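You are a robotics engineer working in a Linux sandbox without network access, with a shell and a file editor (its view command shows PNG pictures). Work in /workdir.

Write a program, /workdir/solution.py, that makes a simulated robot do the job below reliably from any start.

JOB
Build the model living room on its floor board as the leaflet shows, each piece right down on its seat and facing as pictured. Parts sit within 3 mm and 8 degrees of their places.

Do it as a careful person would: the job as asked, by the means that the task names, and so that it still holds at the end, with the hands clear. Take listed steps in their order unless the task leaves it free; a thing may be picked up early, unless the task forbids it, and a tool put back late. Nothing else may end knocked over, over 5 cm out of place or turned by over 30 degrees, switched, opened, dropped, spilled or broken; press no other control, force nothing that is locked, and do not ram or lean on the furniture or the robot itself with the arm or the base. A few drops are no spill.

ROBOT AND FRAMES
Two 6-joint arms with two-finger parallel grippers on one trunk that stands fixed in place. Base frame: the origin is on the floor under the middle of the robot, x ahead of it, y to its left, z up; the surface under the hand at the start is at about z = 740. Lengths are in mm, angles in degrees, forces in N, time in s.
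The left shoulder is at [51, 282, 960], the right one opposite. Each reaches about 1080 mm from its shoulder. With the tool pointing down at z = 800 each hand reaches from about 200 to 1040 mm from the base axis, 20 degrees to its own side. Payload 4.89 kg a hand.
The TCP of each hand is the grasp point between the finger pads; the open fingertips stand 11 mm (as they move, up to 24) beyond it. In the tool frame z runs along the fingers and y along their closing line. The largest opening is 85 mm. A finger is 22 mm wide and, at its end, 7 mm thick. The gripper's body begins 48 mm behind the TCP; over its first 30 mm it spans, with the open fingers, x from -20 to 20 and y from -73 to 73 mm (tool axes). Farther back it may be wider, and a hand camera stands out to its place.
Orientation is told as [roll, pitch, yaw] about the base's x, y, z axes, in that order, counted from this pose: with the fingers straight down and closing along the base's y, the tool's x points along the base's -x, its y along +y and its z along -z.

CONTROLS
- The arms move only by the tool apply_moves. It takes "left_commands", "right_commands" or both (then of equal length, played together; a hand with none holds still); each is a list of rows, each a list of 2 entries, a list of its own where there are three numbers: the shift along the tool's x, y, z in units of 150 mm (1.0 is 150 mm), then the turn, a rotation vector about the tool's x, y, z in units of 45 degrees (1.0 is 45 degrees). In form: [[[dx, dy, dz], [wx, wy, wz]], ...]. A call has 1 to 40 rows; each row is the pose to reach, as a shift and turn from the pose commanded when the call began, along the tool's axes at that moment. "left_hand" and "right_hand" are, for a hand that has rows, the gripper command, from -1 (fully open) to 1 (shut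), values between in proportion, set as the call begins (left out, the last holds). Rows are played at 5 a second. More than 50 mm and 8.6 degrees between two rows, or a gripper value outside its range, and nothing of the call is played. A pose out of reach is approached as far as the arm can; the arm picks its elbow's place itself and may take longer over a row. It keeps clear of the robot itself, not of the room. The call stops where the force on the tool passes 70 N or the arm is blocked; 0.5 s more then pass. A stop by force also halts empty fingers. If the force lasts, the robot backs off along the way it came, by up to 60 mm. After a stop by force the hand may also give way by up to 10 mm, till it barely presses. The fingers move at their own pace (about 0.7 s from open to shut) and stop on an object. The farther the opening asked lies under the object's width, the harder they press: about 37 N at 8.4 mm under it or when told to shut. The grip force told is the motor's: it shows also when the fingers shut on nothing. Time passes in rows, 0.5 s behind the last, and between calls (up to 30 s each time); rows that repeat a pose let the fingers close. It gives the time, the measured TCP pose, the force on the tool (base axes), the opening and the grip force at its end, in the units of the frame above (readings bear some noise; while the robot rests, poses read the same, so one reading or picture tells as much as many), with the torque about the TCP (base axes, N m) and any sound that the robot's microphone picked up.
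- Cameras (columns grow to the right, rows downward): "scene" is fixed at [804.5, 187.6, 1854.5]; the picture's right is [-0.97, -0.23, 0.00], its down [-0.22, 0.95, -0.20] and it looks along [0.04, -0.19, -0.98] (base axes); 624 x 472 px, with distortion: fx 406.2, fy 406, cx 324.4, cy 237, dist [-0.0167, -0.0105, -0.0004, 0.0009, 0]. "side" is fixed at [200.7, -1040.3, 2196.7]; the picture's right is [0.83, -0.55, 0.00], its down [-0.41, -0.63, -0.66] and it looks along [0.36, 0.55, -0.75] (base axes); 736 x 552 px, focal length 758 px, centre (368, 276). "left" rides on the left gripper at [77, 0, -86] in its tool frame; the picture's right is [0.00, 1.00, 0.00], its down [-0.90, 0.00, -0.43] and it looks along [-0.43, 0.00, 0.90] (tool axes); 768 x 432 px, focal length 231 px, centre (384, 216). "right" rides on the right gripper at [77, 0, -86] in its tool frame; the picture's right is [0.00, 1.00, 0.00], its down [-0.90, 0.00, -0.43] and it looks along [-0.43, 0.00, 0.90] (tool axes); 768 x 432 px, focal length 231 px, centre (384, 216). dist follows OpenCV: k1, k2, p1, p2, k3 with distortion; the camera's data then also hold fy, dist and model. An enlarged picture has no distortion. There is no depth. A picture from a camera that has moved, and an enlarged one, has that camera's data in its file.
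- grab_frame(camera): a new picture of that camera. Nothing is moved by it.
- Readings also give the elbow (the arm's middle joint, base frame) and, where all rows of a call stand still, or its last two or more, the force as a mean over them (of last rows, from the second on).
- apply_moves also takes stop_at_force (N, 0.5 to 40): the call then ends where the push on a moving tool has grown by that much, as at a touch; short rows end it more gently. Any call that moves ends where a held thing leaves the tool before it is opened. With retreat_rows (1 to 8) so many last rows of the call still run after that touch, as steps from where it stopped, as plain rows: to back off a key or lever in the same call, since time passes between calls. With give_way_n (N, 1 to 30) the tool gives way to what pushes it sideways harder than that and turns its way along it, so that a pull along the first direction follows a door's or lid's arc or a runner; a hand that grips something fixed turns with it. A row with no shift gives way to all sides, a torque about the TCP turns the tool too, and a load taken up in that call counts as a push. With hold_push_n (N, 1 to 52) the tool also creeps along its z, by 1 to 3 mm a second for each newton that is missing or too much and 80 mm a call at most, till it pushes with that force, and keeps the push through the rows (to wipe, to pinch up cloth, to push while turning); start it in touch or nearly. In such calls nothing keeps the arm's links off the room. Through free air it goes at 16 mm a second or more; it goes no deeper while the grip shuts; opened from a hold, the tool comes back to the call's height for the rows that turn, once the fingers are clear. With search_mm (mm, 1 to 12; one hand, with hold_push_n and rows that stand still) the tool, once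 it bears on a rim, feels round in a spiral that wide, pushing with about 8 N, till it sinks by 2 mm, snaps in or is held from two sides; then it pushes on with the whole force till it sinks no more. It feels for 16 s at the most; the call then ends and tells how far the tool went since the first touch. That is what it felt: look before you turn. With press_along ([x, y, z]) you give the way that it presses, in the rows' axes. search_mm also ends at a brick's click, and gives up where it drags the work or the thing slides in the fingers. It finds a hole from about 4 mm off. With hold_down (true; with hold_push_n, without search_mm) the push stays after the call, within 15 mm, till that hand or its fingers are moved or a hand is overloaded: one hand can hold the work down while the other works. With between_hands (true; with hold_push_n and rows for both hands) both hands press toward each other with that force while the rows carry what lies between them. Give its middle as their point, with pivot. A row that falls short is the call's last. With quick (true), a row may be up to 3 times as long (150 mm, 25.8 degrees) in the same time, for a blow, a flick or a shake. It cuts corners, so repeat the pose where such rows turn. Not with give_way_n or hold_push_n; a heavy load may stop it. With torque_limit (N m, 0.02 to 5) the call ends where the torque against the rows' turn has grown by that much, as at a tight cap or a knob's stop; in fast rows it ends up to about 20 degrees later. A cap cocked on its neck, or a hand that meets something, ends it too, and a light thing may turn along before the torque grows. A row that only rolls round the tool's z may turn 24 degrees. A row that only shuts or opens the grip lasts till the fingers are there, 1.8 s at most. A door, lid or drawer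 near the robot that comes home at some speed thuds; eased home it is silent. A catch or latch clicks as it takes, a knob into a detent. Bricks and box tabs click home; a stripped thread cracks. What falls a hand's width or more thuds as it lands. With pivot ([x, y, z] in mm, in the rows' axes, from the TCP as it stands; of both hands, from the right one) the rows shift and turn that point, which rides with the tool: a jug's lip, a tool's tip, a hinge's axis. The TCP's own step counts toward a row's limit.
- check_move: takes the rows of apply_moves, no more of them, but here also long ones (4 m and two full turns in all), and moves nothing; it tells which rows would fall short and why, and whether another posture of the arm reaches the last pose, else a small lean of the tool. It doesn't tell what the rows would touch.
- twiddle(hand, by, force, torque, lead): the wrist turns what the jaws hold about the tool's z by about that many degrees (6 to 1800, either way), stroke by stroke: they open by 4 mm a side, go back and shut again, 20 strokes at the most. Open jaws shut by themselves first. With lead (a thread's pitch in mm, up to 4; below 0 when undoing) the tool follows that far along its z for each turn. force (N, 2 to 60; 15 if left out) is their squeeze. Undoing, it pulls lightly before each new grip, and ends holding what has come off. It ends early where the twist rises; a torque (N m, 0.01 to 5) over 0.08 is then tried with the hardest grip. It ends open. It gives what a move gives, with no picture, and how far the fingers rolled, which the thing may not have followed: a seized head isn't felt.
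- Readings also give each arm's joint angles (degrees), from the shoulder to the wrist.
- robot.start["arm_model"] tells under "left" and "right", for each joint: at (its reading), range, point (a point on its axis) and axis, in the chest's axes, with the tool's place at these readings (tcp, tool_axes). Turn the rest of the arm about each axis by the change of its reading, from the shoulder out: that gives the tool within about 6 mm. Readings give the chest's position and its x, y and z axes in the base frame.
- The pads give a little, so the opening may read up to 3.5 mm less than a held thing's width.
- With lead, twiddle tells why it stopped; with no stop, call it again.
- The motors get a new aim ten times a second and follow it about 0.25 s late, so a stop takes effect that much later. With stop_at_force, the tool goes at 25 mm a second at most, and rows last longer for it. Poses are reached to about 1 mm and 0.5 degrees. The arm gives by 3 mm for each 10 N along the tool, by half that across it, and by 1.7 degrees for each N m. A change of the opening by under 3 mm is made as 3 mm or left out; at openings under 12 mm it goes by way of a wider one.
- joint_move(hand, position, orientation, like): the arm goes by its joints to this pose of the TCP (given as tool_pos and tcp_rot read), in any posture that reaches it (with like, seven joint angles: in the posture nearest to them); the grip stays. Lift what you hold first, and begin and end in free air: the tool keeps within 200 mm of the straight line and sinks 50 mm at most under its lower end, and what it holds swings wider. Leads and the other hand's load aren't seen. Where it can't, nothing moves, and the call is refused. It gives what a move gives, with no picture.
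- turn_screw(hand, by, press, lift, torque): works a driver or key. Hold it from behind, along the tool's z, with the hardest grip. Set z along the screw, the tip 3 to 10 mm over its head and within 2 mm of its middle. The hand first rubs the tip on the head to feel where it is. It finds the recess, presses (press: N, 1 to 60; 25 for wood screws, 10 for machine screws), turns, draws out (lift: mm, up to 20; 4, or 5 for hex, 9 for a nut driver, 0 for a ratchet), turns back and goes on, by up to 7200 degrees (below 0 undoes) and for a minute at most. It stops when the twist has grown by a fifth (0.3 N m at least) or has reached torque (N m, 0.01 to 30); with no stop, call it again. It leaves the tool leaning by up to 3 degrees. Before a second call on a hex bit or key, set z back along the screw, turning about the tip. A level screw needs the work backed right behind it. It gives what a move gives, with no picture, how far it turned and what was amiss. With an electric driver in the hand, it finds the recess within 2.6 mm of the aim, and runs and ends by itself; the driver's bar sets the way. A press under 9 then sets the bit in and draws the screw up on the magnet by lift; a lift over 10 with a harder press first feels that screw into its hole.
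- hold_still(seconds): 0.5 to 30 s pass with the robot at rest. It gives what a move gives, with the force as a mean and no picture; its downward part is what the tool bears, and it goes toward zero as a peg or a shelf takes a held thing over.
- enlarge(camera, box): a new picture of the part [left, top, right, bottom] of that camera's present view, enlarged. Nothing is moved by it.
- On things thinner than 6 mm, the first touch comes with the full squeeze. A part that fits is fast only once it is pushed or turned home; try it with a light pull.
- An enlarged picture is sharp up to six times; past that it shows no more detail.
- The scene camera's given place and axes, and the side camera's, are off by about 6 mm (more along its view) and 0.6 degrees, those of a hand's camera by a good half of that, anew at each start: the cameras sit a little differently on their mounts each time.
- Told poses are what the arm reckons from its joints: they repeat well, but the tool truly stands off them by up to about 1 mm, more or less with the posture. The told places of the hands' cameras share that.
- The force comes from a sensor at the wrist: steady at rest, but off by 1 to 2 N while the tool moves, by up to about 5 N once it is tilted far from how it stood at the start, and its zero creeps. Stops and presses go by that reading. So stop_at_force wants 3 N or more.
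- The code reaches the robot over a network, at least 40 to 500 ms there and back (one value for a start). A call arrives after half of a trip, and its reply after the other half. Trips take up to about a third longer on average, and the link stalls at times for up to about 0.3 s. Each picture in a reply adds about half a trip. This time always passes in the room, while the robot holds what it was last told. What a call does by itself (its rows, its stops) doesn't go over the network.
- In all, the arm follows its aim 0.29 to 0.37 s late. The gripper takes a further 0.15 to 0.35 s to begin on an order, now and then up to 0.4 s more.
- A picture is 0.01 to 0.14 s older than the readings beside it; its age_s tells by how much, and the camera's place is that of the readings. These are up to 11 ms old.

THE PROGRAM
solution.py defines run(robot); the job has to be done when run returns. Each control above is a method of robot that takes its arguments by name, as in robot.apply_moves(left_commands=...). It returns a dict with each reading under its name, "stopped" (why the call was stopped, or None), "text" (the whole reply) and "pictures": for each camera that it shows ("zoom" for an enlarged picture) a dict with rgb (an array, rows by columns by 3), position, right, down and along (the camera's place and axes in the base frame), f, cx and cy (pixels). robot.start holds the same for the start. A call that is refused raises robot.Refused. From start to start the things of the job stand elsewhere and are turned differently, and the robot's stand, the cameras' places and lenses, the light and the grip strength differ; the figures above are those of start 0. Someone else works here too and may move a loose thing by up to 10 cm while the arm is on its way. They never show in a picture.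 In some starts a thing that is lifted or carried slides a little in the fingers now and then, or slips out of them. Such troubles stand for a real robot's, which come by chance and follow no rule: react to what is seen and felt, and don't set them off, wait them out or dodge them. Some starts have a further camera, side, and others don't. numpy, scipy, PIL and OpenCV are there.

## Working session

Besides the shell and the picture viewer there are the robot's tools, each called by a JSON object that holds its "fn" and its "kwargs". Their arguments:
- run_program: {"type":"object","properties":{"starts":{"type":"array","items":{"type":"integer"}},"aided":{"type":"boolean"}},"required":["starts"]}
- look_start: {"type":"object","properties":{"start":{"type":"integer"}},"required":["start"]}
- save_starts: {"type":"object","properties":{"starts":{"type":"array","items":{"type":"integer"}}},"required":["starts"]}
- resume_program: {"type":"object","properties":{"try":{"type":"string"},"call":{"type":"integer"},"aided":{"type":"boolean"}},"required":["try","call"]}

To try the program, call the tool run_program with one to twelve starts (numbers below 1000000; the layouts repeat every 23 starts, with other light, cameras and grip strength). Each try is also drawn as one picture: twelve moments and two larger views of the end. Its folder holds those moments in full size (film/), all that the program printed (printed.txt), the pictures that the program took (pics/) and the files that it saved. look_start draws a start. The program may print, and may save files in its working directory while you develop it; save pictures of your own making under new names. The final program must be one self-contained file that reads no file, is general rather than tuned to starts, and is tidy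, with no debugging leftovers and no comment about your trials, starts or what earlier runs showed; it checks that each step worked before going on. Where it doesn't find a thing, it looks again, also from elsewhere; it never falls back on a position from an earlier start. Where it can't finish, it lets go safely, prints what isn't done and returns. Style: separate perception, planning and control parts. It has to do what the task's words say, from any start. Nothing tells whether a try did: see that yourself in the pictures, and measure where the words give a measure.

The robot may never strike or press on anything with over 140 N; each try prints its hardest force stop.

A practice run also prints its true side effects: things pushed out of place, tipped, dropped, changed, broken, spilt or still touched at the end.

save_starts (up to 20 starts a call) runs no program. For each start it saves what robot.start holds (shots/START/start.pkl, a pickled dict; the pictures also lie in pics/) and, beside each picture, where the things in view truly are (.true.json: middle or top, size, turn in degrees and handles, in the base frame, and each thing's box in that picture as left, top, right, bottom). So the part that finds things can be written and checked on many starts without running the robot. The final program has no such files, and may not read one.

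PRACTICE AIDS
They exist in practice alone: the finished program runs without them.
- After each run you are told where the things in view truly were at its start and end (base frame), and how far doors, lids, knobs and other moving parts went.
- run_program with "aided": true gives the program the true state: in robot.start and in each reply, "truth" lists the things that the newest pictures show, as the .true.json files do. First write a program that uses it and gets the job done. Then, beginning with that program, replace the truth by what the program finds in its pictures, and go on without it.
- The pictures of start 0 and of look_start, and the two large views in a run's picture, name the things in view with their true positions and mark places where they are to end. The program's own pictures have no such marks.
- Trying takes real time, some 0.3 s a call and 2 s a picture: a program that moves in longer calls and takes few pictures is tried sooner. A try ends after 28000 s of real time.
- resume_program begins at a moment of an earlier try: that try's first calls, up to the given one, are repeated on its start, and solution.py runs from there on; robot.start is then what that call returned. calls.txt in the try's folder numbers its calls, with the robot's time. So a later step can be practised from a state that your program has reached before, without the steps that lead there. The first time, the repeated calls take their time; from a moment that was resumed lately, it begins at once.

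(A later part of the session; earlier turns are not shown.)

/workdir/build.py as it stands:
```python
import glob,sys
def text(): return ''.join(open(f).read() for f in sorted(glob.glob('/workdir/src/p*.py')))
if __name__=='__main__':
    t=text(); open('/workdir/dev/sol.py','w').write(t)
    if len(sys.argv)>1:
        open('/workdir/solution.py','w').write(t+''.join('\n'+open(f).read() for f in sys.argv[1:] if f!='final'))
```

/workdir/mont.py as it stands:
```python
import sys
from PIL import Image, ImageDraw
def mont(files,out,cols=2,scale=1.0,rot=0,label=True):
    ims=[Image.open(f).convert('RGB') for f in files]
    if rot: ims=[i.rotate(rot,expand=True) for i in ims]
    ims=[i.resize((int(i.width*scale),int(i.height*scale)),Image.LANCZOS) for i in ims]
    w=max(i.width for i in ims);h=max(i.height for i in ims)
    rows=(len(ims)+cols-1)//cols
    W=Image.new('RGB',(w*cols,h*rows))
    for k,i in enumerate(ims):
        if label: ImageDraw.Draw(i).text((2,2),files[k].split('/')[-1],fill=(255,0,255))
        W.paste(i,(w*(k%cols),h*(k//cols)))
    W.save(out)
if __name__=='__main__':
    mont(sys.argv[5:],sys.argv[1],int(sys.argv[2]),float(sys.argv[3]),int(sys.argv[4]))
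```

{"fn": "run_program", "kwargs": {"starts": [4604,4608,4610,4611,4615,4621]}}

```text
start 4604: the program ran to its end; ended at 874 s after 475 calls; force stops 0; side effects: none; picture: runs/034_start4604/film.png
truly, at the start (base frame, mm): model window wall middle [1027.0, 179.0, 797.0], turned -90.0 degrees; model fireplace wall middle [1115.0, -382.0, 797.0], turned -88.0 degrees; model sofa base middle [657.0, 212.0, 759.0], turned -116.0 degrees; model sofa arm middle [925.0, 353.0, 753.0], turned -62.0 degrees; model seat cushion middle [855.0, 213.0, 746.0], turned -83.0 degrees; model sofa arm middle [778.0, 303.0, 753.0], turned -76.0 degrees; model seat cushion middle [923.0, 184.0, 746.0], turned -91.0 degrees; model sofa back middle [969.0, 205.0, 761.0], turned -92.0 degrees; model coffee table middle [643.0, -227.0, 760.0], turned -126.0 degrees; model sideboard middle [979.0, -356.0, 775.0], turned -84.0 degrees; model armchair middle [642.0, -482.0, 766.0], turned -99.0 degrees; model trunk middle [942.0, -500.0, 755.0], turned -87.0 degrees; model pouffe middle [847.0, -317.0, 755.0], turned -102.0 degrees; model side table middle [819.0, -396.0, 762.0], turned -63.0 degrees; model tree middle [730.0, -443.0, 772.0], turned -129.0 degrees; model lamp stand middle [924.0, -312.0, 788.0], turned -92.0 degrees
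truly, at the end (base frame, mm): model window wall middle [980.0, -5.0, 817.0], turned -89.0 degrees; model fireplace wall middle [977.0, -183.0, 817.0], turned -90.0 degrees; model sofa base middle [895.0, -29.0, 774.0], turned -90.0 degrees; model sofa arm middle [895.0, 40.0, 801.0], turned -90.0 degrees; model seat cushion middle [888.0, 1.0, 794.0], turned -90.0 degrees; model sofa arm middle [895.0, -98.0, 801.0], turned -90.0 degrees; model seat cushion middle [888.0, -60.0, 794.0], turned -90.0 degrees; model sofa back middle [917.0, -29.0, 809.0], turned -90.0 degrees; model coffee table middle [797.0, -30.0, 775.0], turned -90.0 degrees; model sideboard middle [805.0, -231.0, 795.0], turned 180.0 degrees; model armchair middle [830.0, -150.0, 786.0], turned 180.0 degrees; model trunk middle [757.0, -139.0, 775.0], turned -90.0 degrees; model pouffe middle [795.0, 70.0, 775.0], turned -102.0 degrees; model side table middle [910.0, -146.0, 782.0], turned -65.0 degrees; model tree middle [920.0, -225.0, 792.0], turned -129.0 degrees; model lamp stand middle [920.0, 78.0, 808.0], turned -90.0 degrees
trunk: something near it has been moved
The model is built.
end calls 475 pics 243 t 871.9 real 1315 cpu 239

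start 4608: the program ran to its end; ended at 919 s after 477 calls; force stops 0; side effects: none; picture: runs/034_start4608/film.png
truly, at the start (base frame, mm): model window wall middle [1051.0, 294.0, 797.0], turned -112.0 degrees; model fireplace wall middle [1107.0, -376.0, 797.0], turned -93.0 degrees; model sofa base middle [634.0, 190.0, 759.0], turned -66.0 degrees; model sofa arm middle [774.0, 347.0, 753.0], turned -77.0 degrees; model seat cushion middle [839.0, 198.0, 746.0], turned -72.0 degrees; model sofa arm middle [758.0, 276.0, 753.0], turned -86.0 degrees; model seat cushion middle [922.0, 219.0, 746.0], turned -87.0 degrees; model sofa back middle [910.0, 330.0, 761.0], turned -84.0 degrees; model coffee table middle [699.0, -361.0, 760.0], turned -109.0 degrees; model sideboard middle [987.0, -379.0, 775.0], turned -82.0 degrees; model armchair middle [735.0, -489.0, 766.0], turned -94.0 degrees; model trunk middle [940.0, -506.0, 755.0], turned -108.0 degrees; model pouffe middle [831.0, -330.0, 755.0], turned -92.0 degrees; model side table middle [810.0, -426.0, 762.0], turned -89.0 degrees; model tree middle [835.0, -519.0, 772.0], turned -113.0 degrees; model lamp stand middle [925.0, -295.0, 788.0], turned -96.0 degrees
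truly, at the end (base frame, mm): model window wall middle [980.0, -6.0, 817.0], turned -90.0 degrees; model fireplace wall middle [977.0, -183.0, 817.0], turned -90.0 degrees; model sofa base middle [895.0, -30.0, 774.0], turned -90.0 degrees; model sofa arm middle [896.0, 39.0, 801.0], turned -90.0 degrees; model seat cushion middle [888.0, -60.0, 794.0], turned -90.0 degrees; model sofa arm middle [895.0, -99.0, 801.0], turned -90.0 degrees; model seat cushion middle [888.0, 1.0, 794.0], turned -90.0 degrees; model sofa back middle [917.0, -30.0, 809.0], turned -90.0 degrees; model coffee table middle [797.0, -30.0, 775.0], turned -90.0 degrees; model sideboard middle [805.0, -232.0, 795.0], turned 180.0 degrees; model armchair middle [830.0, -150.0, 786.0], turned -180.0 degrees; model trunk middle [757.0, -140.0, 775.0], turned -90.0 degrees; model pouffe middle [795.0, 70.0, 775.0], turned -88.0 degrees; model side table middle [910.0, -147.0, 782.0], turned -89.0 degrees; model tree middle [920.0, -225.0, 792.0], turned -113.0 degrees; model lamp stand middle [920.0, 78.0, 808.0], turned -90.0 degrees
pouffe: it has been moved
The model is built.
end calls 477 pics 242 t 915.7 real 1272 cpu 196

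start 4610: the program ran to its end; ended at 768 s after 424 calls; force stops 0; side effects: none; picture: runs/034_start4610/film.png
truly, at the start (base frame, mm): model window wall middle [1023.0, 312.0, 797.0], turned -96.0 degrees; model fireplace wall middle [1089.0, -404.0, 797.0], turned -102.0 degrees; model sofa base middle [750.0, 236.0, 759.0], turned -68.0 degrees; model sofa arm middle [738.0, 366.0, 753.0], turned -99.0 degrees; model seat cushion middle [844.0, 205.0, 746.0], turned -86.0 degrees; model sofa arm middle [850.0, 290.0, 753.0], turned -90.0 degrees; model seat cushion middle [938.0, 177.0, 746.0], turned -98.0 degrees; model sofa back middle [913.0, 326.0, 761.0], turned -80.0 degrees; model coffee table middle [679.0, -238.0, 760.0], turned -80.0 degrees; model sideboard middle [970.0, -364.0, 775.0], turned -86.0 degrees; model armchair middle [684.0, -407.0, 766.0], turned -85.0 degrees; model trunk middle [943.0, -504.0, 755.0], turned -112.0 degrees; model pouffe middle [775.0, -307.0, 755.0], turned -121.0 degrees; model side table middle [785.0, -423.0, 762.0], turned -105.0 degrees; model tree middle [746.0, -494.0, 772.0], turned -110.0 degrees; model lamp stand middle [858.0, -324.0, 788.0], turned -71.0 degrees
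truly, at the end (base frame, mm): model window wall middle [980.0, -6.0, 817.0], turned -90.0 degrees; model fireplace wall middle [977.0, -183.0, 817.0], turned -90.0 degrees; model sofa base middle [895.0, -30.0, 774.0], turned -90.0 degrees; model sofa arm middle [896.0, 40.0, 801.0], turned -90.0 degrees; model seat cushion middle [887.0, 0.0, 794.0], turned -90.0 degrees; model sofa arm middle [895.0, -99.0, 801.0], turned -90.0 degrees; model seat cushion middle [888.0, -60.0, 794.0], turned -90.0 degrees; model sofa back middle [917.0, -30.0, 809.0], turned -90.0 degrees; model coffee table middle [797.0, -30.0, 775.0], turned -90.0 degrees; model sideboard middle [805.0, -232.0, 795.0], turned -180.0 degrees; model armchair middle [830.0, -150.0, 786.0], turned 180.0 degrees; model trunk middle [757.0, -140.0, 775.0], turned -90.0 degrees; model pouffe middle [795.0, 70.0, 775.0], turned -121.0 degrees; model side table middle [910.0, -147.0, 782.0], turned -105.0 degrees; model tree middle [920.0, -224.0, 792.0], turned -110.0 degrees; model lamp stand middle [920.0, 78.0, 808.0], turned -90.0 degrees
The model is built.
end calls 424 pics 212 t 765.8 real 1150 cpu 169

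start 4611: the program ran to its end; ended at 930 s after 459 calls; force stops 0; side effects: none; picture: runs/034_start4611/film.png
truly, at the start (base frame, mm): model window wall middle [1059.0, 245.0, 797.0], turned -104.0 degrees; model fireplace wall middle [1068.0, -407.0, 797.0], turned -64.0 degrees; model sofa base middle [663.0, 225.0, 759.0], turned -80.0 degrees; model sofa arm middle [880.0, 325.0, 753.0], turned -99.0 degrees; model seat cushion middle [818.0, 233.0, 746.0], turned -85.0 degrees; model sofa arm middle [850.0, 290.0, 753.0], turned -90.0 degrees; model seat cushion middle [903.0, 174.0, 746.0], turned -108.0 degrees; model sofa back middle [944.0, 322.0, 761.0], turned -80.0 degrees; model coffee table middle [653.0, -317.0, 760.0], turned -124.0 degrees; model sideboard middle [960.0, -363.0, 775.0], turned -91.0 degrees; model armchair middle [747.0, -475.0, 766.0], turned -111.0 degrees; model trunk middle [969.0, -459.0, 755.0], turned -89.0 degrees; model pouffe middle [775.0, -339.0, 755.0], turned -89.0 degrees; model side table middle [847.0, -356.0, 762.0], turned -96.0 degrees; model tree middle [909.0, -520.0, 772.0], turned -68.0 degrees; model lamp stand middle [880.0, -290.0, 788.0], turned -85.0 degrees
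truly, at the end (base frame, mm): model window wall middle [980.0, -6.0, 817.0], turned -90.0 degrees; model fireplace wall middle [977.0, -183.0, 817.0], turned -90.0 degrees; model sofa base middle [895.0, -30.0, 774.0], turned -90.0 degrees; model sofa arm middle [895.0, 39.0, 801.0], turned -90.0 degrees; model seat cushion middle [888.0, 0.0, 794.0], turned -90.0 degrees; model sofa arm middle [895.0, -99.0, 801.0], turned -90.0 degrees; model seat cushion middle [888.0, -60.0, 794.0], turned -90.0 degrees; model sofa back middle [917.0, -30.0, 809.0], turned -90.0 degrees; model coffee table middle [797.0, -30.0, 775.0], turned -90.0 degrees; model sideboard middle [805.0, -232.0, 795.0], turned 180.0 degrees; model armchair middle [830.0, -150.0, 786.0], turned -180.0 degrees; model trunk middle [757.0, -140.0, 775.0], turned -90.0 degrees; model pouffe middle [795.0, 70.0, 775.0], turned -89.0 degrees; model side table middle [910.0, -147.0, 782.0], turned -96.0 degrees; model tree middle [920.0, -225.0, 792.0], turned -68.0 degrees; model lamp stand middle [920.0, 78.0, 808.0], turned -91.0 degrees
trunk: it has been moved
The model is built.
end calls 459 pics 235 t 925.4 real 1333 cpu 201

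start 4615: the program ran to its end; ended at 784 s after 442 calls; force stops 0; side effects: none; picture: runs/034_start4615/film.png
truly, at the start (base frame, mm): model window wall middle [1092.0, 268.0, 797.0], turned -99.0 degrees; model fireplace wall middle [1098.0, -372.0, 797.0], turned -102.0 degrees; model sofa base middle [741.0, 222.0, 759.0], turned -75.0 degrees; model sofa arm middle [771.0, 375.0, 753.0], turned -107.0 degrees; model seat cushion middle [854.0, 187.0, 746.0], turned -104.0 degrees; model sofa arm middle [896.0, 263.0, 753.0], turned -71.0 degrees; model seat cushion middle [936.0, 162.0, 746.0], turned -78.0 degrees; model sofa back middle [1012.0, 254.0, 761.0], turned -117.0 degrees; model coffee table middle [748.0, -381.0, 760.0], turned -73.0 degrees; model sideboard middle [963.0, -352.0, 775.0], turned -90.0 degrees; model armchair middle [680.0, -503.0, 766.0], turned -119.0 degrees; model trunk middle [1013.0, -451.0, 755.0], turned -84.0 degrees; model pouffe middle [849.0, -308.0, 755.0], turned -70.0 degrees; model side table middle [832.0, -415.0, 762.0], turned -98.0 degrees; model tree middle [907.0, -499.0, 772.0], turned -75.0 degrees; model lamp stand middle [911.0, -340.0, 788.0], turned -98.0 degrees
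truly, at the end (base frame, mm): model window wall middle [980.0, -6.0, 817.0], turned -90.0 degrees; model fireplace wall middle [977.0, -183.0, 817.0], turned -90.0 degrees; model sofa base middle [895.0, -30.0, 774.0], turned -90.0 degrees; model sofa arm middle [895.0, 38.0, 801.0], turned -90.0 degrees; model seat cushion middle [887.0, 0.0, 794.0], turned -91.0 degrees; model sofa arm middle [895.0, -100.0, 801.0], turned -90.0 degrees; model seat cushion middle [888.0, -60.0, 794.0], turned -90.0 degrees; model sofa back middle [917.0, -30.0, 809.0], turned -90.0 degrees; model coffee table middle [797.0, -30.0, 775.0], turned -90.0 degrees; model sideboard middle [805.0, -232.0, 795.0], turned 180.0 degrees; model armchair middle [830.0, -149.0, 786.0], turned -180.0 degrees; model trunk middle [757.0, -140.0, 775.0], turned -90.0 degrees; model pouffe middle [795.0, 70.0, 775.0], turned -70.0 degrees; model side table middle [910.0, -147.0, 782.0], turned -97.0 degrees; model tree middle [920.0, -225.0, 792.0], turned -74.0 degrees; model lamp stand middle [920.0, 78.0, 808.0], turned -91.0 degrees
The model is built.
end calls 442 pics 219 t 782.0 real 1177 cpu 173

start 4621: the program ran to its end; ended at 883 s after 471 calls; force stops 0; side effects: none; picture: runs/034_start4621/film.png
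truly, at the start (base frame, mm): model window wall middle [1120.0, 370.0, 797.0], turned -85.0 degrees; model fireplace wall middle [1085.0, -297.0, 797.0], turned -90.0 degrees; model sofa base middle [670.0, 238.0, 759.0], turned -94.0 degrees; model sofa arm middle [856.0, 344.0, 753.0], turned -116.0 degrees; model seat cushion middle [765.0, 319.0, 746.0], turned -100.0 degrees; model sofa arm middle [783.0, 416.0, 753.0], turned -56.0 degrees; model seat cushion middle [937.0, 325.0, 746.0], turned -102.0 degrees; model sofa back middle [940.0, 456.0, 761.0], turned -77.0 degrees; model coffee table middle [771.0, -272.0, 760.0], turned -86.0 degrees; model sideboard middle [986.0, -276.0, 775.0], turned -83.0 degrees; model armchair middle [648.0, -361.0, 766.0], turned -103.0 degrees; model trunk middle [977.0, -373.0, 755.0], turned -85.0 degrees; model pouffe middle [856.0, -205.0, 755.0], turned -86.0 degrees; model side table middle [839.0, -275.0, 762.0], turned -97.0 degrees; model tree middle [889.0, -403.0, 772.0], turned -110.0 degrees; model lamp stand middle [927.0, -258.0, 788.0], turned -96.0 degrees
truly, at the end (base frame, mm): model window wall middle [980.0, 94.0, 817.0], turned -90.0 degrees; model fireplace wall middle [976.0, -83.0, 817.0], turned -90.0 degrees; model sofa base middle [895.0, 70.0, 774.0], turned -90.0 degrees; model sofa arm middle [895.0, 1.0, 801.0], turned -90.0 degrees; model seat cushion middle [888.0, 100.0, 794.0], turned -90.0 degrees; model sofa arm middle [895.0, 140.0, 801.0], turned -90.0 degrees; model seat cushion middle [888.0, 40.0, 794.0], turned -90.0 degrees; model sofa back middle [917.0, 70.0, 809.0], turned -90.0 degrees; model coffee table middle [797.0, 70.0, 775.0], turned -90.0 degrees; model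 sideboard middle [805.0, -132.0, 795.0], turned -180.0 degrees; model armchair middle [830.0, -50.0, 786.0], turned 180.0 degrees; model trunk middle [757.0, -40.0, 775.0], turned -90.0 degrees; model pouffe middle [795.0, 170.0, 775.0], turned -86.0 degrees; model side table middle [910.0, -47.0, 782.0], turned -98.0 degrees; model tree middle [920.0, -125.0, 792.0], turned -110.0 degrees; model lamp stand middle [920.0, 178.0, 808.0], turned -90.0 degrees
sofa base: stopped in row 18 (left hand): the held thing left the tool; the commanded pose is now the measured
The model is built.
end calls 471 pics 240 t 879.0 real 1308 cpu 215
```

```bash
cd /workdir; python3 dev/shade.py runs/034_start* ; for d in runs/034_*; do echo $d $(grep -c FEEL $d/trace.txt) $(grep -c "SEATED False" $d/trace.txt) $(grep -c "text:.*hud" $d/trace.txt) $(grep -A30 "== lamp shade" $d/trace.txt | grep SEATED); done; cat dev/shade.py | head -20
```

```text
['runs/034_start4604/pics/503_zoom.png', 'runs/034_start4608/pics/507_zoom.png', 'runs/034_start4610/pics/451_zoom.png', 'runs/034_start4611/pics/494_zoom.png', 'runs/034_start4615/pics/473_zoom.png', 'runs/034_start4621/pics/502_zoom.png']
runs/034_start4604 0 0 0 SEATED True p233 s0.97 len202 [-0.4 -0.2 0.4 0.1 0.0 -0.0]
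runs/034_start4608 0 0 0 SEATED True p232 s0.97 len202 [-0.0 0.3 0.4 -0.1 0.0 0.0]
runs/034_start4610 0 0 0 SEATED True p202 s0.97 len202 [-0.4 -0.1 0.4 -0.0 -0.1 0.0]
runs/034_start4611 1 0 0 SEATED True p225 s0.97 len202 [ 0.1 -0.4 0.4 0.1 -0.0 0.0]
runs/034_start4615 0 0 0 SEATED True p209 s0.98 len202 [-0.0 -0.3 0.6 0.1 -0.0 0.0]
runs/034_start4621 0 0 0 SEATED True p230 s0.91 len202 [ 0.2 0.5 0.1 -0.1 0.2 -0.0]
"""last hand close-up of each run: the shade on its stand"""
import sys,glob,json,numpy as np
sys.path.insert(0,'/workdir')
from mont import mont
fs=[]
for d in sys.argv[1:]:
    P=sorted(glob.glob(d+'/pics/*.png'),key=lambda g:int(g.split('/')[-1].split('_')[0]))
    fs.append([p for p in P if 'zoom' in p and json.load(open(p[:-4]+'.json'))['position'][2]<1300][-1])
print(fs)
from PIL import Image
w=Image.open(fs[0]).width
mont(fs,'/workdir/tmp/a.png',3 if len(fs)>4 else 2,(500 if len(fs)>4 else 640)/w)
```

View /workdir/tmp/a.png

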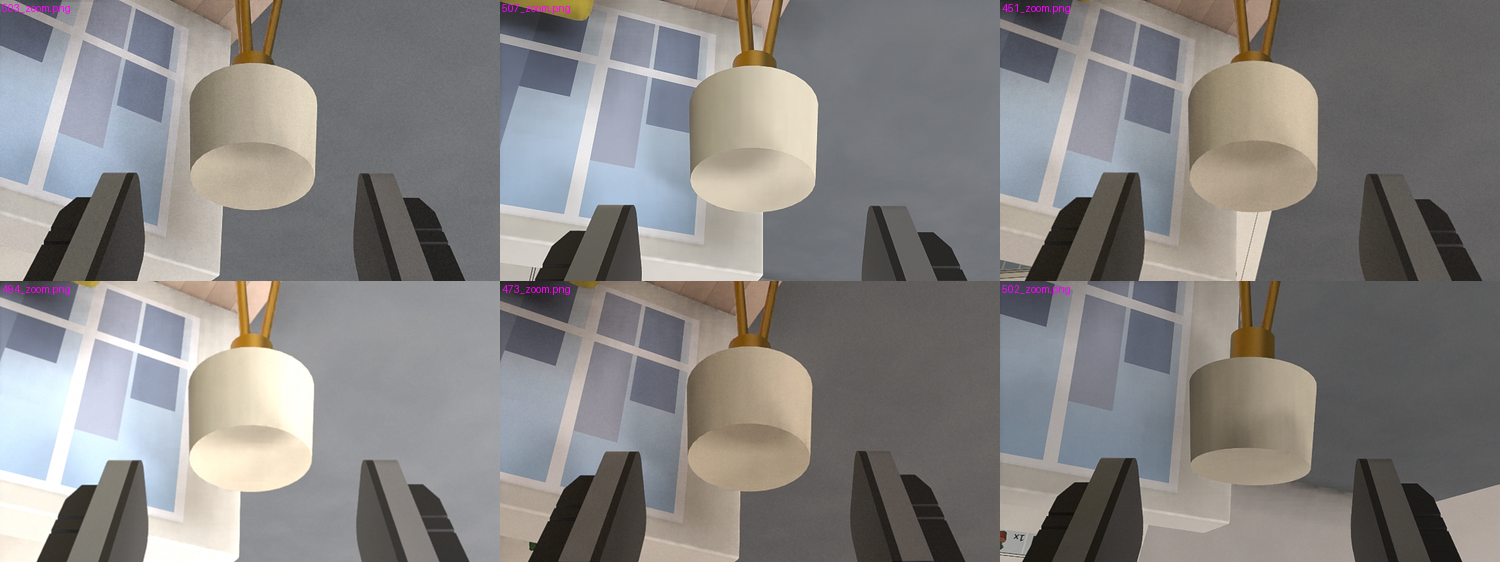

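```bash
cd /workdir && python3 build.py final && python3 dev/lint.py && cp solution.py tmp/solution_035.py && md5sum solution.py && grep -nE "open\(|import os|pickle|truth|TODO|debug" solution.py | grep -v "in_the_open\|is_open"; grep -nE "^\s*#" solution.py | grep -v "=====" | cut -c1-120 | head -40
```

```text
never used: set()
long lines 0 lines 2726
ff54fa9228bba5e9ed1f3911d6c1ca33  solution.py
19:# Geometry
203:# The kit and its leaflet
468:# The leaflet's steps after the first, which is the board itself.
483:# The robot's model
596:# Perception: pictures
599:# Rows: brightness (played down, as it follows the shading), red-green and yellow-blue.
757:# Perception: fitting a part's model to pictures
855:# Perception: looking for a part
1149:# Perception: the room and the cameras
1469:# Planning: clearance and routes
1627:# Planning: grasps and moves
1633:# The gap and the tool poses with which the fingers tip a part before they grip it.
1638:# From roomy to tight: the fingers' play on each side of a part, their clearance, and its cost.
2001:# Planning: a wall that lies flat, and is too wide for the fingers
2004:# holds: for each hand in use, the tool's pose in the part's frame; path: the part's poses.
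2121:# Control
2124:# How high over its seat a piece that is home may seem to stop, when lowered and when pressed.
2228:    # ---- Getting about
2252:    # ---- Looking
2425:    # ---- Handling
2613:# The job
```

{"fn": "run_program", "kwargs": {"starts": [4600,4609,4613,4616,4617,4619]}}

```text
start 4600: the program ran to its end; ended at 921 s after 467 calls; force stops 0; side effects: none; picture: runs/035_start4600/film.png
truly, at the start (base frame, mm): model window wall middle [1062.0, 296.0, 797.0], turned -80.0 degrees; model fireplace wall middle [1091.0, -386.0, 797.0], turned -114.0 degrees; model sofa base middle [690.0, 210.0, 759.0], turned -83.0 degrees; model sofa arm middle [783.0, 340.0, 753.0], turned -92.0 degrees; model seat cushion middle [777.0, 207.0, 746.0], turned -96.0 degrees; model sofa arm middle [874.0, 182.0, 753.0], turned -66.0 degrees; model seat cushion middle [969.0, 171.0, 746.0], turned -79.0 degrees; model sofa back middle [947.0, 364.0, 761.0], turned -114.0 degrees; model coffee table middle [669.0, -215.0, 760.0], turned -67.0 degrees; model sideboard middle [965.0, -383.0, 775.0], turned -86.0 degrees; model armchair middle [645.0, -388.0, 766.0], turned -66.0 degrees; model trunk middle [849.0, -543.0, 755.0], turned -68.0 degrees; model pouffe middle [819.0, -305.0, 755.0], turned -102.0 degrees; model side table middle [734.0, -364.0, 762.0], turned -120.0 degrees; model tree middle [816.0, -481.0, 772.0], turned -83.0 degrees; model lamp stand middle [881.0, -331.0, 788.0], turned -100.0 degrees
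truly, at the end (base frame, mm): model window wall middle [980.0, -5.0, 817.0], turned -90.0 degrees; model fireplace wall middle [977.0, -183.0, 817.0], turned -90.0 degrees; model sofa base middle [895.0, -30.0, 774.0], turned -90.0 degrees; model sofa arm middle [895.0, 40.0, 801.0], turned -90.0 degrees; model seat cushion middle [888.0, 1.0, 794.0], turned -90.0 degrees; model sofa arm middle [895.0, -99.0, 801.0], turned -90.0 degrees; model seat cushion middle [888.0, -60.0, 794.0], turned -90.0 degrees; model sofa back middle [917.0, -30.0, 809.0], turned -90.0 degrees; model coffee table middle [797.0, -30.0, 775.0], turned -90.0 degrees; model sideboard middle [805.0, -231.0, 795.0], turned 180.0 degrees; model armchair middle [830.0, -150.0, 786.0], turned -180.0 degrees; model trunk middle [757.0, -139.0, 775.0], turned -90.0 degrees; model pouffe middle [795.0, 70.0, 775.0], turned -102.0 degrees; model side table middle [910.0, -146.0, 782.0], turned -120.0 degrees; model tree middle [921.0, -225.0, 792.0], turned -83.0 degrees; model lamp stand middle [920.0, 79.0, 808.0], turned -93.0 degrees
coffee table: it has been moved
The model is built.

start 4609: the program ran to its end; ended at 869 s after 452 calls; force stops 0; side effects: none; picture: runs/035_start4609/film.png
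truly, at the start (base frame, mm): model window wall middle [1089.0, 294.0, 797.0], turned -121.0 degrees; model fireplace wall middle [1038.0, -402.0, 797.0], turned -90.0 degrees; model sofa base middle [649.0, 141.0, 759.0], turned -119.0 degrees; model sofa arm middle [866.0, 333.0, 753.0], turned -112.0 degrees; model seat cushion middle [821.0, 209.0, 746.0], turned -99.0 degrees; model sofa arm middle [769.0, 316.0, 753.0], turned -112.0 degrees; model seat cushion middle [938.0, 204.0, 746.0], turned -81.0 degrees; model sofa back middle [951.0, 346.0, 761.0], turned -102.0 degrees; model coffee table middle [652.0, -325.0, 760.0], turned -95.0 degrees; model sideboard middle [985.0, -381.0, 775.0], turned -94.0 degrees; model armchair middle [703.0, -483.0, 766.0], turned -109.0 degrees; model trunk middle [907.0, -524.0, 755.0], turned -101.0 degrees; model pouffe middle [730.0, -309.0, 755.0], turned -77.0 degrees; model side table middle [800.0, -420.0, 762.0], turned -87.0 degrees; model tree middle [817.0, -498.0, 772.0], turned -104.0 degrees; model lamp stand middle [854.0, -330.0, 788.0], turned -88.0 degrees
truly, at the end (base frame, mm): model window wall middle [980.0, -6.0, 817.0], turned -89.0 degrees; model fireplace wall middle [977.0, -183.0, 817.0], turned -90.0 degrees; model sofa base middle [895.0, -30.0, 774.0], turned -90.0 degrees; model sofa arm middle [895.0, 40.0, 801.0], turned -90.0 degrees; model seat cushion middle [887.0, 1.0, 794.0], turned -90.0 degrees; model sofa arm middle [895.0, -99.0, 801.0], turned -90.0 degrees; model seat cushion middle [887.0, -60.0, 794.0], turned -90.0 degrees; model sofa back middle [917.0, -29.0, 809.0], turned -90.0 degrees; model coffee table middle [797.0, -30.0, 775.0], turned -90.0 degrees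; model sideboard middle [805.0, -232.0, 795.0], turned 180.0 degrees; model armchair middle [830.0, -150.0, 786.0], turned -180.0 degrees; model trunk middle [757.0, -140.0, 775.0], turned -90.0 degrees; model pouffe middle [795.0, 70.0, 775.0], turned -77.0 degrees; model side table middle [910.0, -147.0, 782.0], turned -87.0 degrees; model tree middle [920.0, -225.0, 792.0], turned -105.0 degrees; model lamp stand middle [920.0, 78.0, 808.0], turned -91.0 degrees
The model is built.

start 4613: the program ran to its end; ended at 868 s after 485 calls; force stops 0; side effects: none; picture: runs/035_start4613/film.png
truly, at the start (base frame, mm): model window wall middle [1047.0, 197.0, 797.0], turned -96.0 degrees; model fireplace wall middle [1048.0, -340.0, 797.0], turned -88.0 degrees; model sofa base middle [750.0, 237.0, 759.0], turned -71.0 degrees; model sofa arm middle [829.0, 348.0, 753.0], turned -88.0 degrees; model seat cushion middle [844.0, 155.0, 746.0], turned -90.0 degrees; model sofa arm middle [883.0, 281.0, 753.0], turned -103.0 degrees; model seat cushion middle [944.0, 206.0, 746.0], turned -65.0 degrees; model sofa back middle [965.0, 361.0, 761.0], turned -118.0 degrees; model coffee table middle [637.0, -303.0, 760.0], turned -123.0 degrees; model sideboard middle [976.0, -334.0, 775.0], turned -96.0 degrees; model armchair middle [640.0, -436.0, 766.0], turned -78.0 degrees; model trunk middle [1064.0, -471.0, 755.0], turned -113.0 degrees; model pouffe middle [742.0, -308.0, 755.0], turned -75.0 degrees; model side table middle [816.0, -306.0, 762.0], turned -68.0 degrees; model tree middle [738.0, -445.0, 772.0], turned -98.0 degrees; model lamp stand middle [884.0, -296.0, 788.0], turned -100.0 degrees
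truly, at the end (base frame, mm): model window wall middle [980.0, -6.0, 817.0], turned -90.0 degrees; model fireplace wall middle [977.0, -183.0, 817.0], turned -90.0 degrees; model sofa base middle [895.0, -30.0, 774.0], turned -90.0 degrees; model sofa arm middle [895.0, 39.0, 801.0], turned -90.0 degrees; model seat cushion middle [887.0, -60.0, 794.0], turned -90.0 degrees; model sofa arm middle [895.0, -99.0, 801.0], turned 90.0 degrees; model seat cushion middle [888.0, 0.0, 794.0], turned -90.0 degrees; model sofa back middle [917.0, -30.0, 809.0], turned -90.0 degrees; model coffee table middle [797.0, -30.0, 775.0], turned -90.0 degrees; model sideboard middle [805.0, -232.0, 795.0], turned -180.0 degrees; model armchair middle [830.0, -150.0, 786.0], turned -180.0 degrees; model trunk middle [757.0, -140.0, 775.0], turned -90.0 degrees; model pouffe middle [795.0, 70.0, 775.0], turned -74.0 degrees; model side table middle [910.0, -147.0, 782.0], turned -68.0 degrees; model tree middle [920.0, -225.0, 792.0], turned -98.0 degrees; model lamp stand middle [920.0, 78.0, 808.0], turned -91.0 degrees
sofa base: it has been moved
The model is built.

start 4616: the program ran to its end; ended at 885 s after 432 calls; force stops 0; side effects: none; picture: runs/035_start4616/film.png
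truly, at the start (base frame, mm): model window wall middle [1076.0, 259.0, 797.0], turned -92.0 degrees; model fireplace wall middle [1084.0, -374.0, 797.0], turned -70.0 degrees; model sofa base middle [647.0, 161.0, 759.0], turned -129.0 degrees; model sofa arm middle [873.0, 329.0, 753.0], turned -75.0 degrees; model seat cushion middle [801.0, 162.0, 746.0], turned -90.0 degrees; model sofa arm middle [770.0, 320.0, 753.0], turned -89.0 degrees; model seat cushion middle [890.0, 210.0, 746.0], turned -67.0 degrees; model sofa back middle [983.0, 246.0, 761.0], turned -96.0 degrees; model coffee table middle [732.0, -387.0, 760.0], turned -100.0 degrees; model sideboard middle [970.0, -384.0, 775.0], turned -98.0 degrees; model armchair middle [628.0, -364.0, 766.0], turned -110.0 degrees; model trunk middle [984.0, -522.0, 755.0], turned -105.0 degrees; model pouffe middle [852.0, -317.0, 755.0], turned -99.0 degrees; model side table middle [830.0, -413.0, 762.0], turned -130.0 degrees; model tree middle [809.0, -506.0, 772.0], turned -126.0 degrees; model lamp stand middle [910.0, -325.0, 788.0], turned -90.0 degrees
truly, at the end (base frame, mm): model window wall middle [980.0, -6.0, 817.0], turned -90.0 degrees; model fireplace wall middle [977.0, -183.0, 817.0], turned -90.0 degrees; model sofa base middle [895.0, -30.0, 774.0], turned -90.0 degrees; model sofa arm middle [895.0, -99.0, 801.0], turned -90.0 degrees; model seat cushion middle [888.0, -60.0, 794.0], turned -90.0 degrees; model sofa arm middle [895.0, 39.0, 801.0], turned -90.0 degrees; model seat cushion middle [887.0, 0.0, 794.0], turned -90.0 degrees; model sofa back middle [917.0, -30.0, 809.0], turned -90.0 degrees; model coffee table middle [797.0, -30.0, 775.0], turned -90.0 degrees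; model sideboard middle [805.0, -232.0, 795.0], turned -180.0 degrees; model armchair middle [830.0, -150.0, 786.0], turned 180.0 degrees; model trunk middle [757.0, -140.0, 775.0], turned -90.0 degrees; model pouffe middle [795.0, 70.0, 775.0], turned -99.0 degrees; model side table middle [910.0, -147.0, 782.0], turned -130.0 degrees; model tree middle [920.0, -225.0, 792.0], turned -126.0 degrees; model lamp stand middle [920.0, 78.0, 808.0], turned -90.0 degrees
The model is built.

start 4617: the program ran to its end; ended at 944 s after 457 calls; force stops 0; side effects: none; picture: runs/035_start4617/film.png
truly, at the start (base frame, mm): model window wall middle [1029.0, 135.0, 797.0], turned -93.0 degrees; model fireplace wall middle [1080.0, -383.0, 797.0], turned -107.0 degrees; model sofa base middle [647.0, 198.0, 759.0], turned -98.0 degrees; model sofa arm middle [725.0, 338.0, 753.0], turned -85.0 degrees; model seat cushion middle [848.0, 167.0, 746.0], turned -81.0 degrees; model sofa arm middle [929.0, 260.0, 753.0], turned -66.0 degrees; model seat cushion middle [934.0, 191.0, 746.0], turned -70.0 degrees; model sofa back middle [1027.0, 331.0, 761.0], turned -57.0 degrees; model coffee table middle [754.0, -346.0, 760.0], turned -96.0 degrees; model sideboard middle [981.0, -370.0, 775.0], turned -93.0 degrees; model armchair middle [648.0, -480.0, 766.0], turned -64.0 degrees; model trunk middle [926.0, -536.0, 755.0], turned -122.0 degrees; model pouffe middle [837.0, -332.0, 755.0], turned -89.0 degrees; model side table middle [826.0, -401.0, 762.0], turned -91.0 degrees; model tree middle [848.0, -494.0, 772.0], turned -54.0 degrees; model lamp stand middle [914.0, -342.0, 788.0], turned -87.0 degrees
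truly, at the end (base frame, mm): model window wall middle [980.0, -5.0, 817.0], turned -89.0 degrees; model fireplace wall middle [977.0, -183.0, 817.0], turned -90.0 degrees; model sofa base middle [895.0, -29.0, 774.0], turned -90.0 degrees; model sofa arm middle [895.0, 40.0, 801.0], turned -89.0 degrees; model seat cushion middle [887.0, -59.0, 794.0], turned -90.0 degrees; model sofa arm middle [895.0, -98.0, 801.0], turned -90.0 degrees; model seat cushion middle [887.0, 1.0, 794.0], turned -90.0 degrees; model sofa back middle [916.0, -29.0, 809.0], turned -90.0 degrees; model coffee table middle [797.0, -29.0, 775.0], turned -90.0 degrees; model sideboard middle [805.0, -232.0, 795.0], turned 180.0 degrees; model armchair middle [830.0, -150.0, 786.0], turned -180.0 degrees; model trunk middle [757.0, -140.0, 775.0], turned -90.0 degrees; model pouffe middle [795.0, 71.0, 775.0], turned -89.0 degrees; model side table middle [910.0, -147.0, 782.0], turned -91.0 degrees; model tree middle [920.0, -224.0, 792.0], turned -54.0 degrees; model lamp stand middle [920.0, 78.0, 808.0], turned -91.0 degrees
sofa base: it has been moved
The model is built.

start 4619: the program ran to its end; ended at 1025 s after 476 calls; force stops 0; side effects: none; picture: runs/035_start4619/film.png
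truly, at the start (base frame, mm): model window wall middle [1044.0, 226.0, 797.0], turned -89.0 degrees; model fireplace wall middle [1078.0, -329.0, 797.0], turned -87.0 degrees; model sofa base middle [674.0, 191.0, 759.0], turned -99.0 degrees; model sofa arm middle [761.0, 348.0, 753.0], turned -68.0 degrees; model seat cushion middle [797.0, 233.0, 746.0], turned -99.0 degrees; model sofa arm middle [923.0, 270.0, 753.0], turned -61.0 degrees; model seat cushion middle [884.0, 182.0, 746.0], turned -63.0 degrees; model sofa back middle [1003.0, 336.0, 761.0], turned -90.0 degrees; model coffee table middle [667.0, -300.0, 760.0], turned -75.0 degrees; model sideboard middle [973.0, -362.0, 775.0], turned -100.0 degrees; model armchair middle [700.0, -498.0, 766.0], turned -120.0 degrees; model trunk middle [950.0, -534.0, 755.0], turned -93.0 degrees; model pouffe middle [789.0, -306.0, 755.0], turned -98.0 degrees; model side table middle [774.0, -416.0, 762.0], turned -86.0 degrees; model tree middle [840.0, -458.0, 772.0], turned -69.0 degrees; model lamp stand middle [911.0, -326.0, 788.0], turned -85.0 degrees
truly, at the end (base frame, mm): model window wall middle [980.0, -5.0, 817.0], turned -90.0 degrees; model fireplace wall middle [977.0, -183.0, 817.0], turned -90.0 degrees; model sofa base middle [895.0, -30.0, 774.0], turned -90.0 degrees; model sofa arm middle [895.0, 40.0, 801.0], turned -90.0 degrees; model seat cushion middle [888.0, 1.0, 794.0], turned -90.0 degrees; model sofa arm middle [896.0, -99.0, 801.0], turned -90.0 degrees; model seat cushion middle [887.0, -60.0, 794.0], turned -90.0 degrees; model sofa back middle [917.0, -30.0, 809.0], turned -90.0 degrees; model coffee table middle [797.0, -30.0, 775.0], turned -90.0 degrees;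 model sideboard middle [805.0, -231.0, 795.0], turned 180.0 degrees; model armchair middle [830.0, -150.0, 786.0], turned -180.0 degrees; model trunk middle [757.0, -140.0, 775.0], turned -90.0 degrees; model pouffe middle [795.0, 70.0, 775.0], turned -98.0 degrees; model side table middle [910.0, -147.0, 782.0], turned -85.0 degrees; model tree middle [920.0, -225.0, 792.0], turned -69.0 degrees; model lamp stand middle [920.0, 78.0, 808.0], turned -90.0 degrees
sofa base: it has been moved
The model is built.
```

```bash
cd /workdir && md5sum solution.py tmp/solution_035.py && ls -d runs/035_start* && python3 dev/shade.py runs/035_start*
```

```text
ff54fa9228bba5e9ed1f3911d6c1ca33  solution.py
ff54fa9228bba5e9ed1f3911d6c1ca33  tmp/solution_035.py
runs/035_start4600
runs/035_start4609
runs/035_start4613
runs/035_start4616
runs/035_start4617
runs/035_start4619
['runs/035_start4600/pics/497_zoom.png', 'runs/035_start4609/pics/479_zoom.png', 'runs/035_start4613/pics/513_zoom.png', 'runs/035_start4616/pics/460_zoom.png', 'runs/035_start4617/pics/484_zoom.png', 'runs/035_start4619/pics/505_zoom.png']
```

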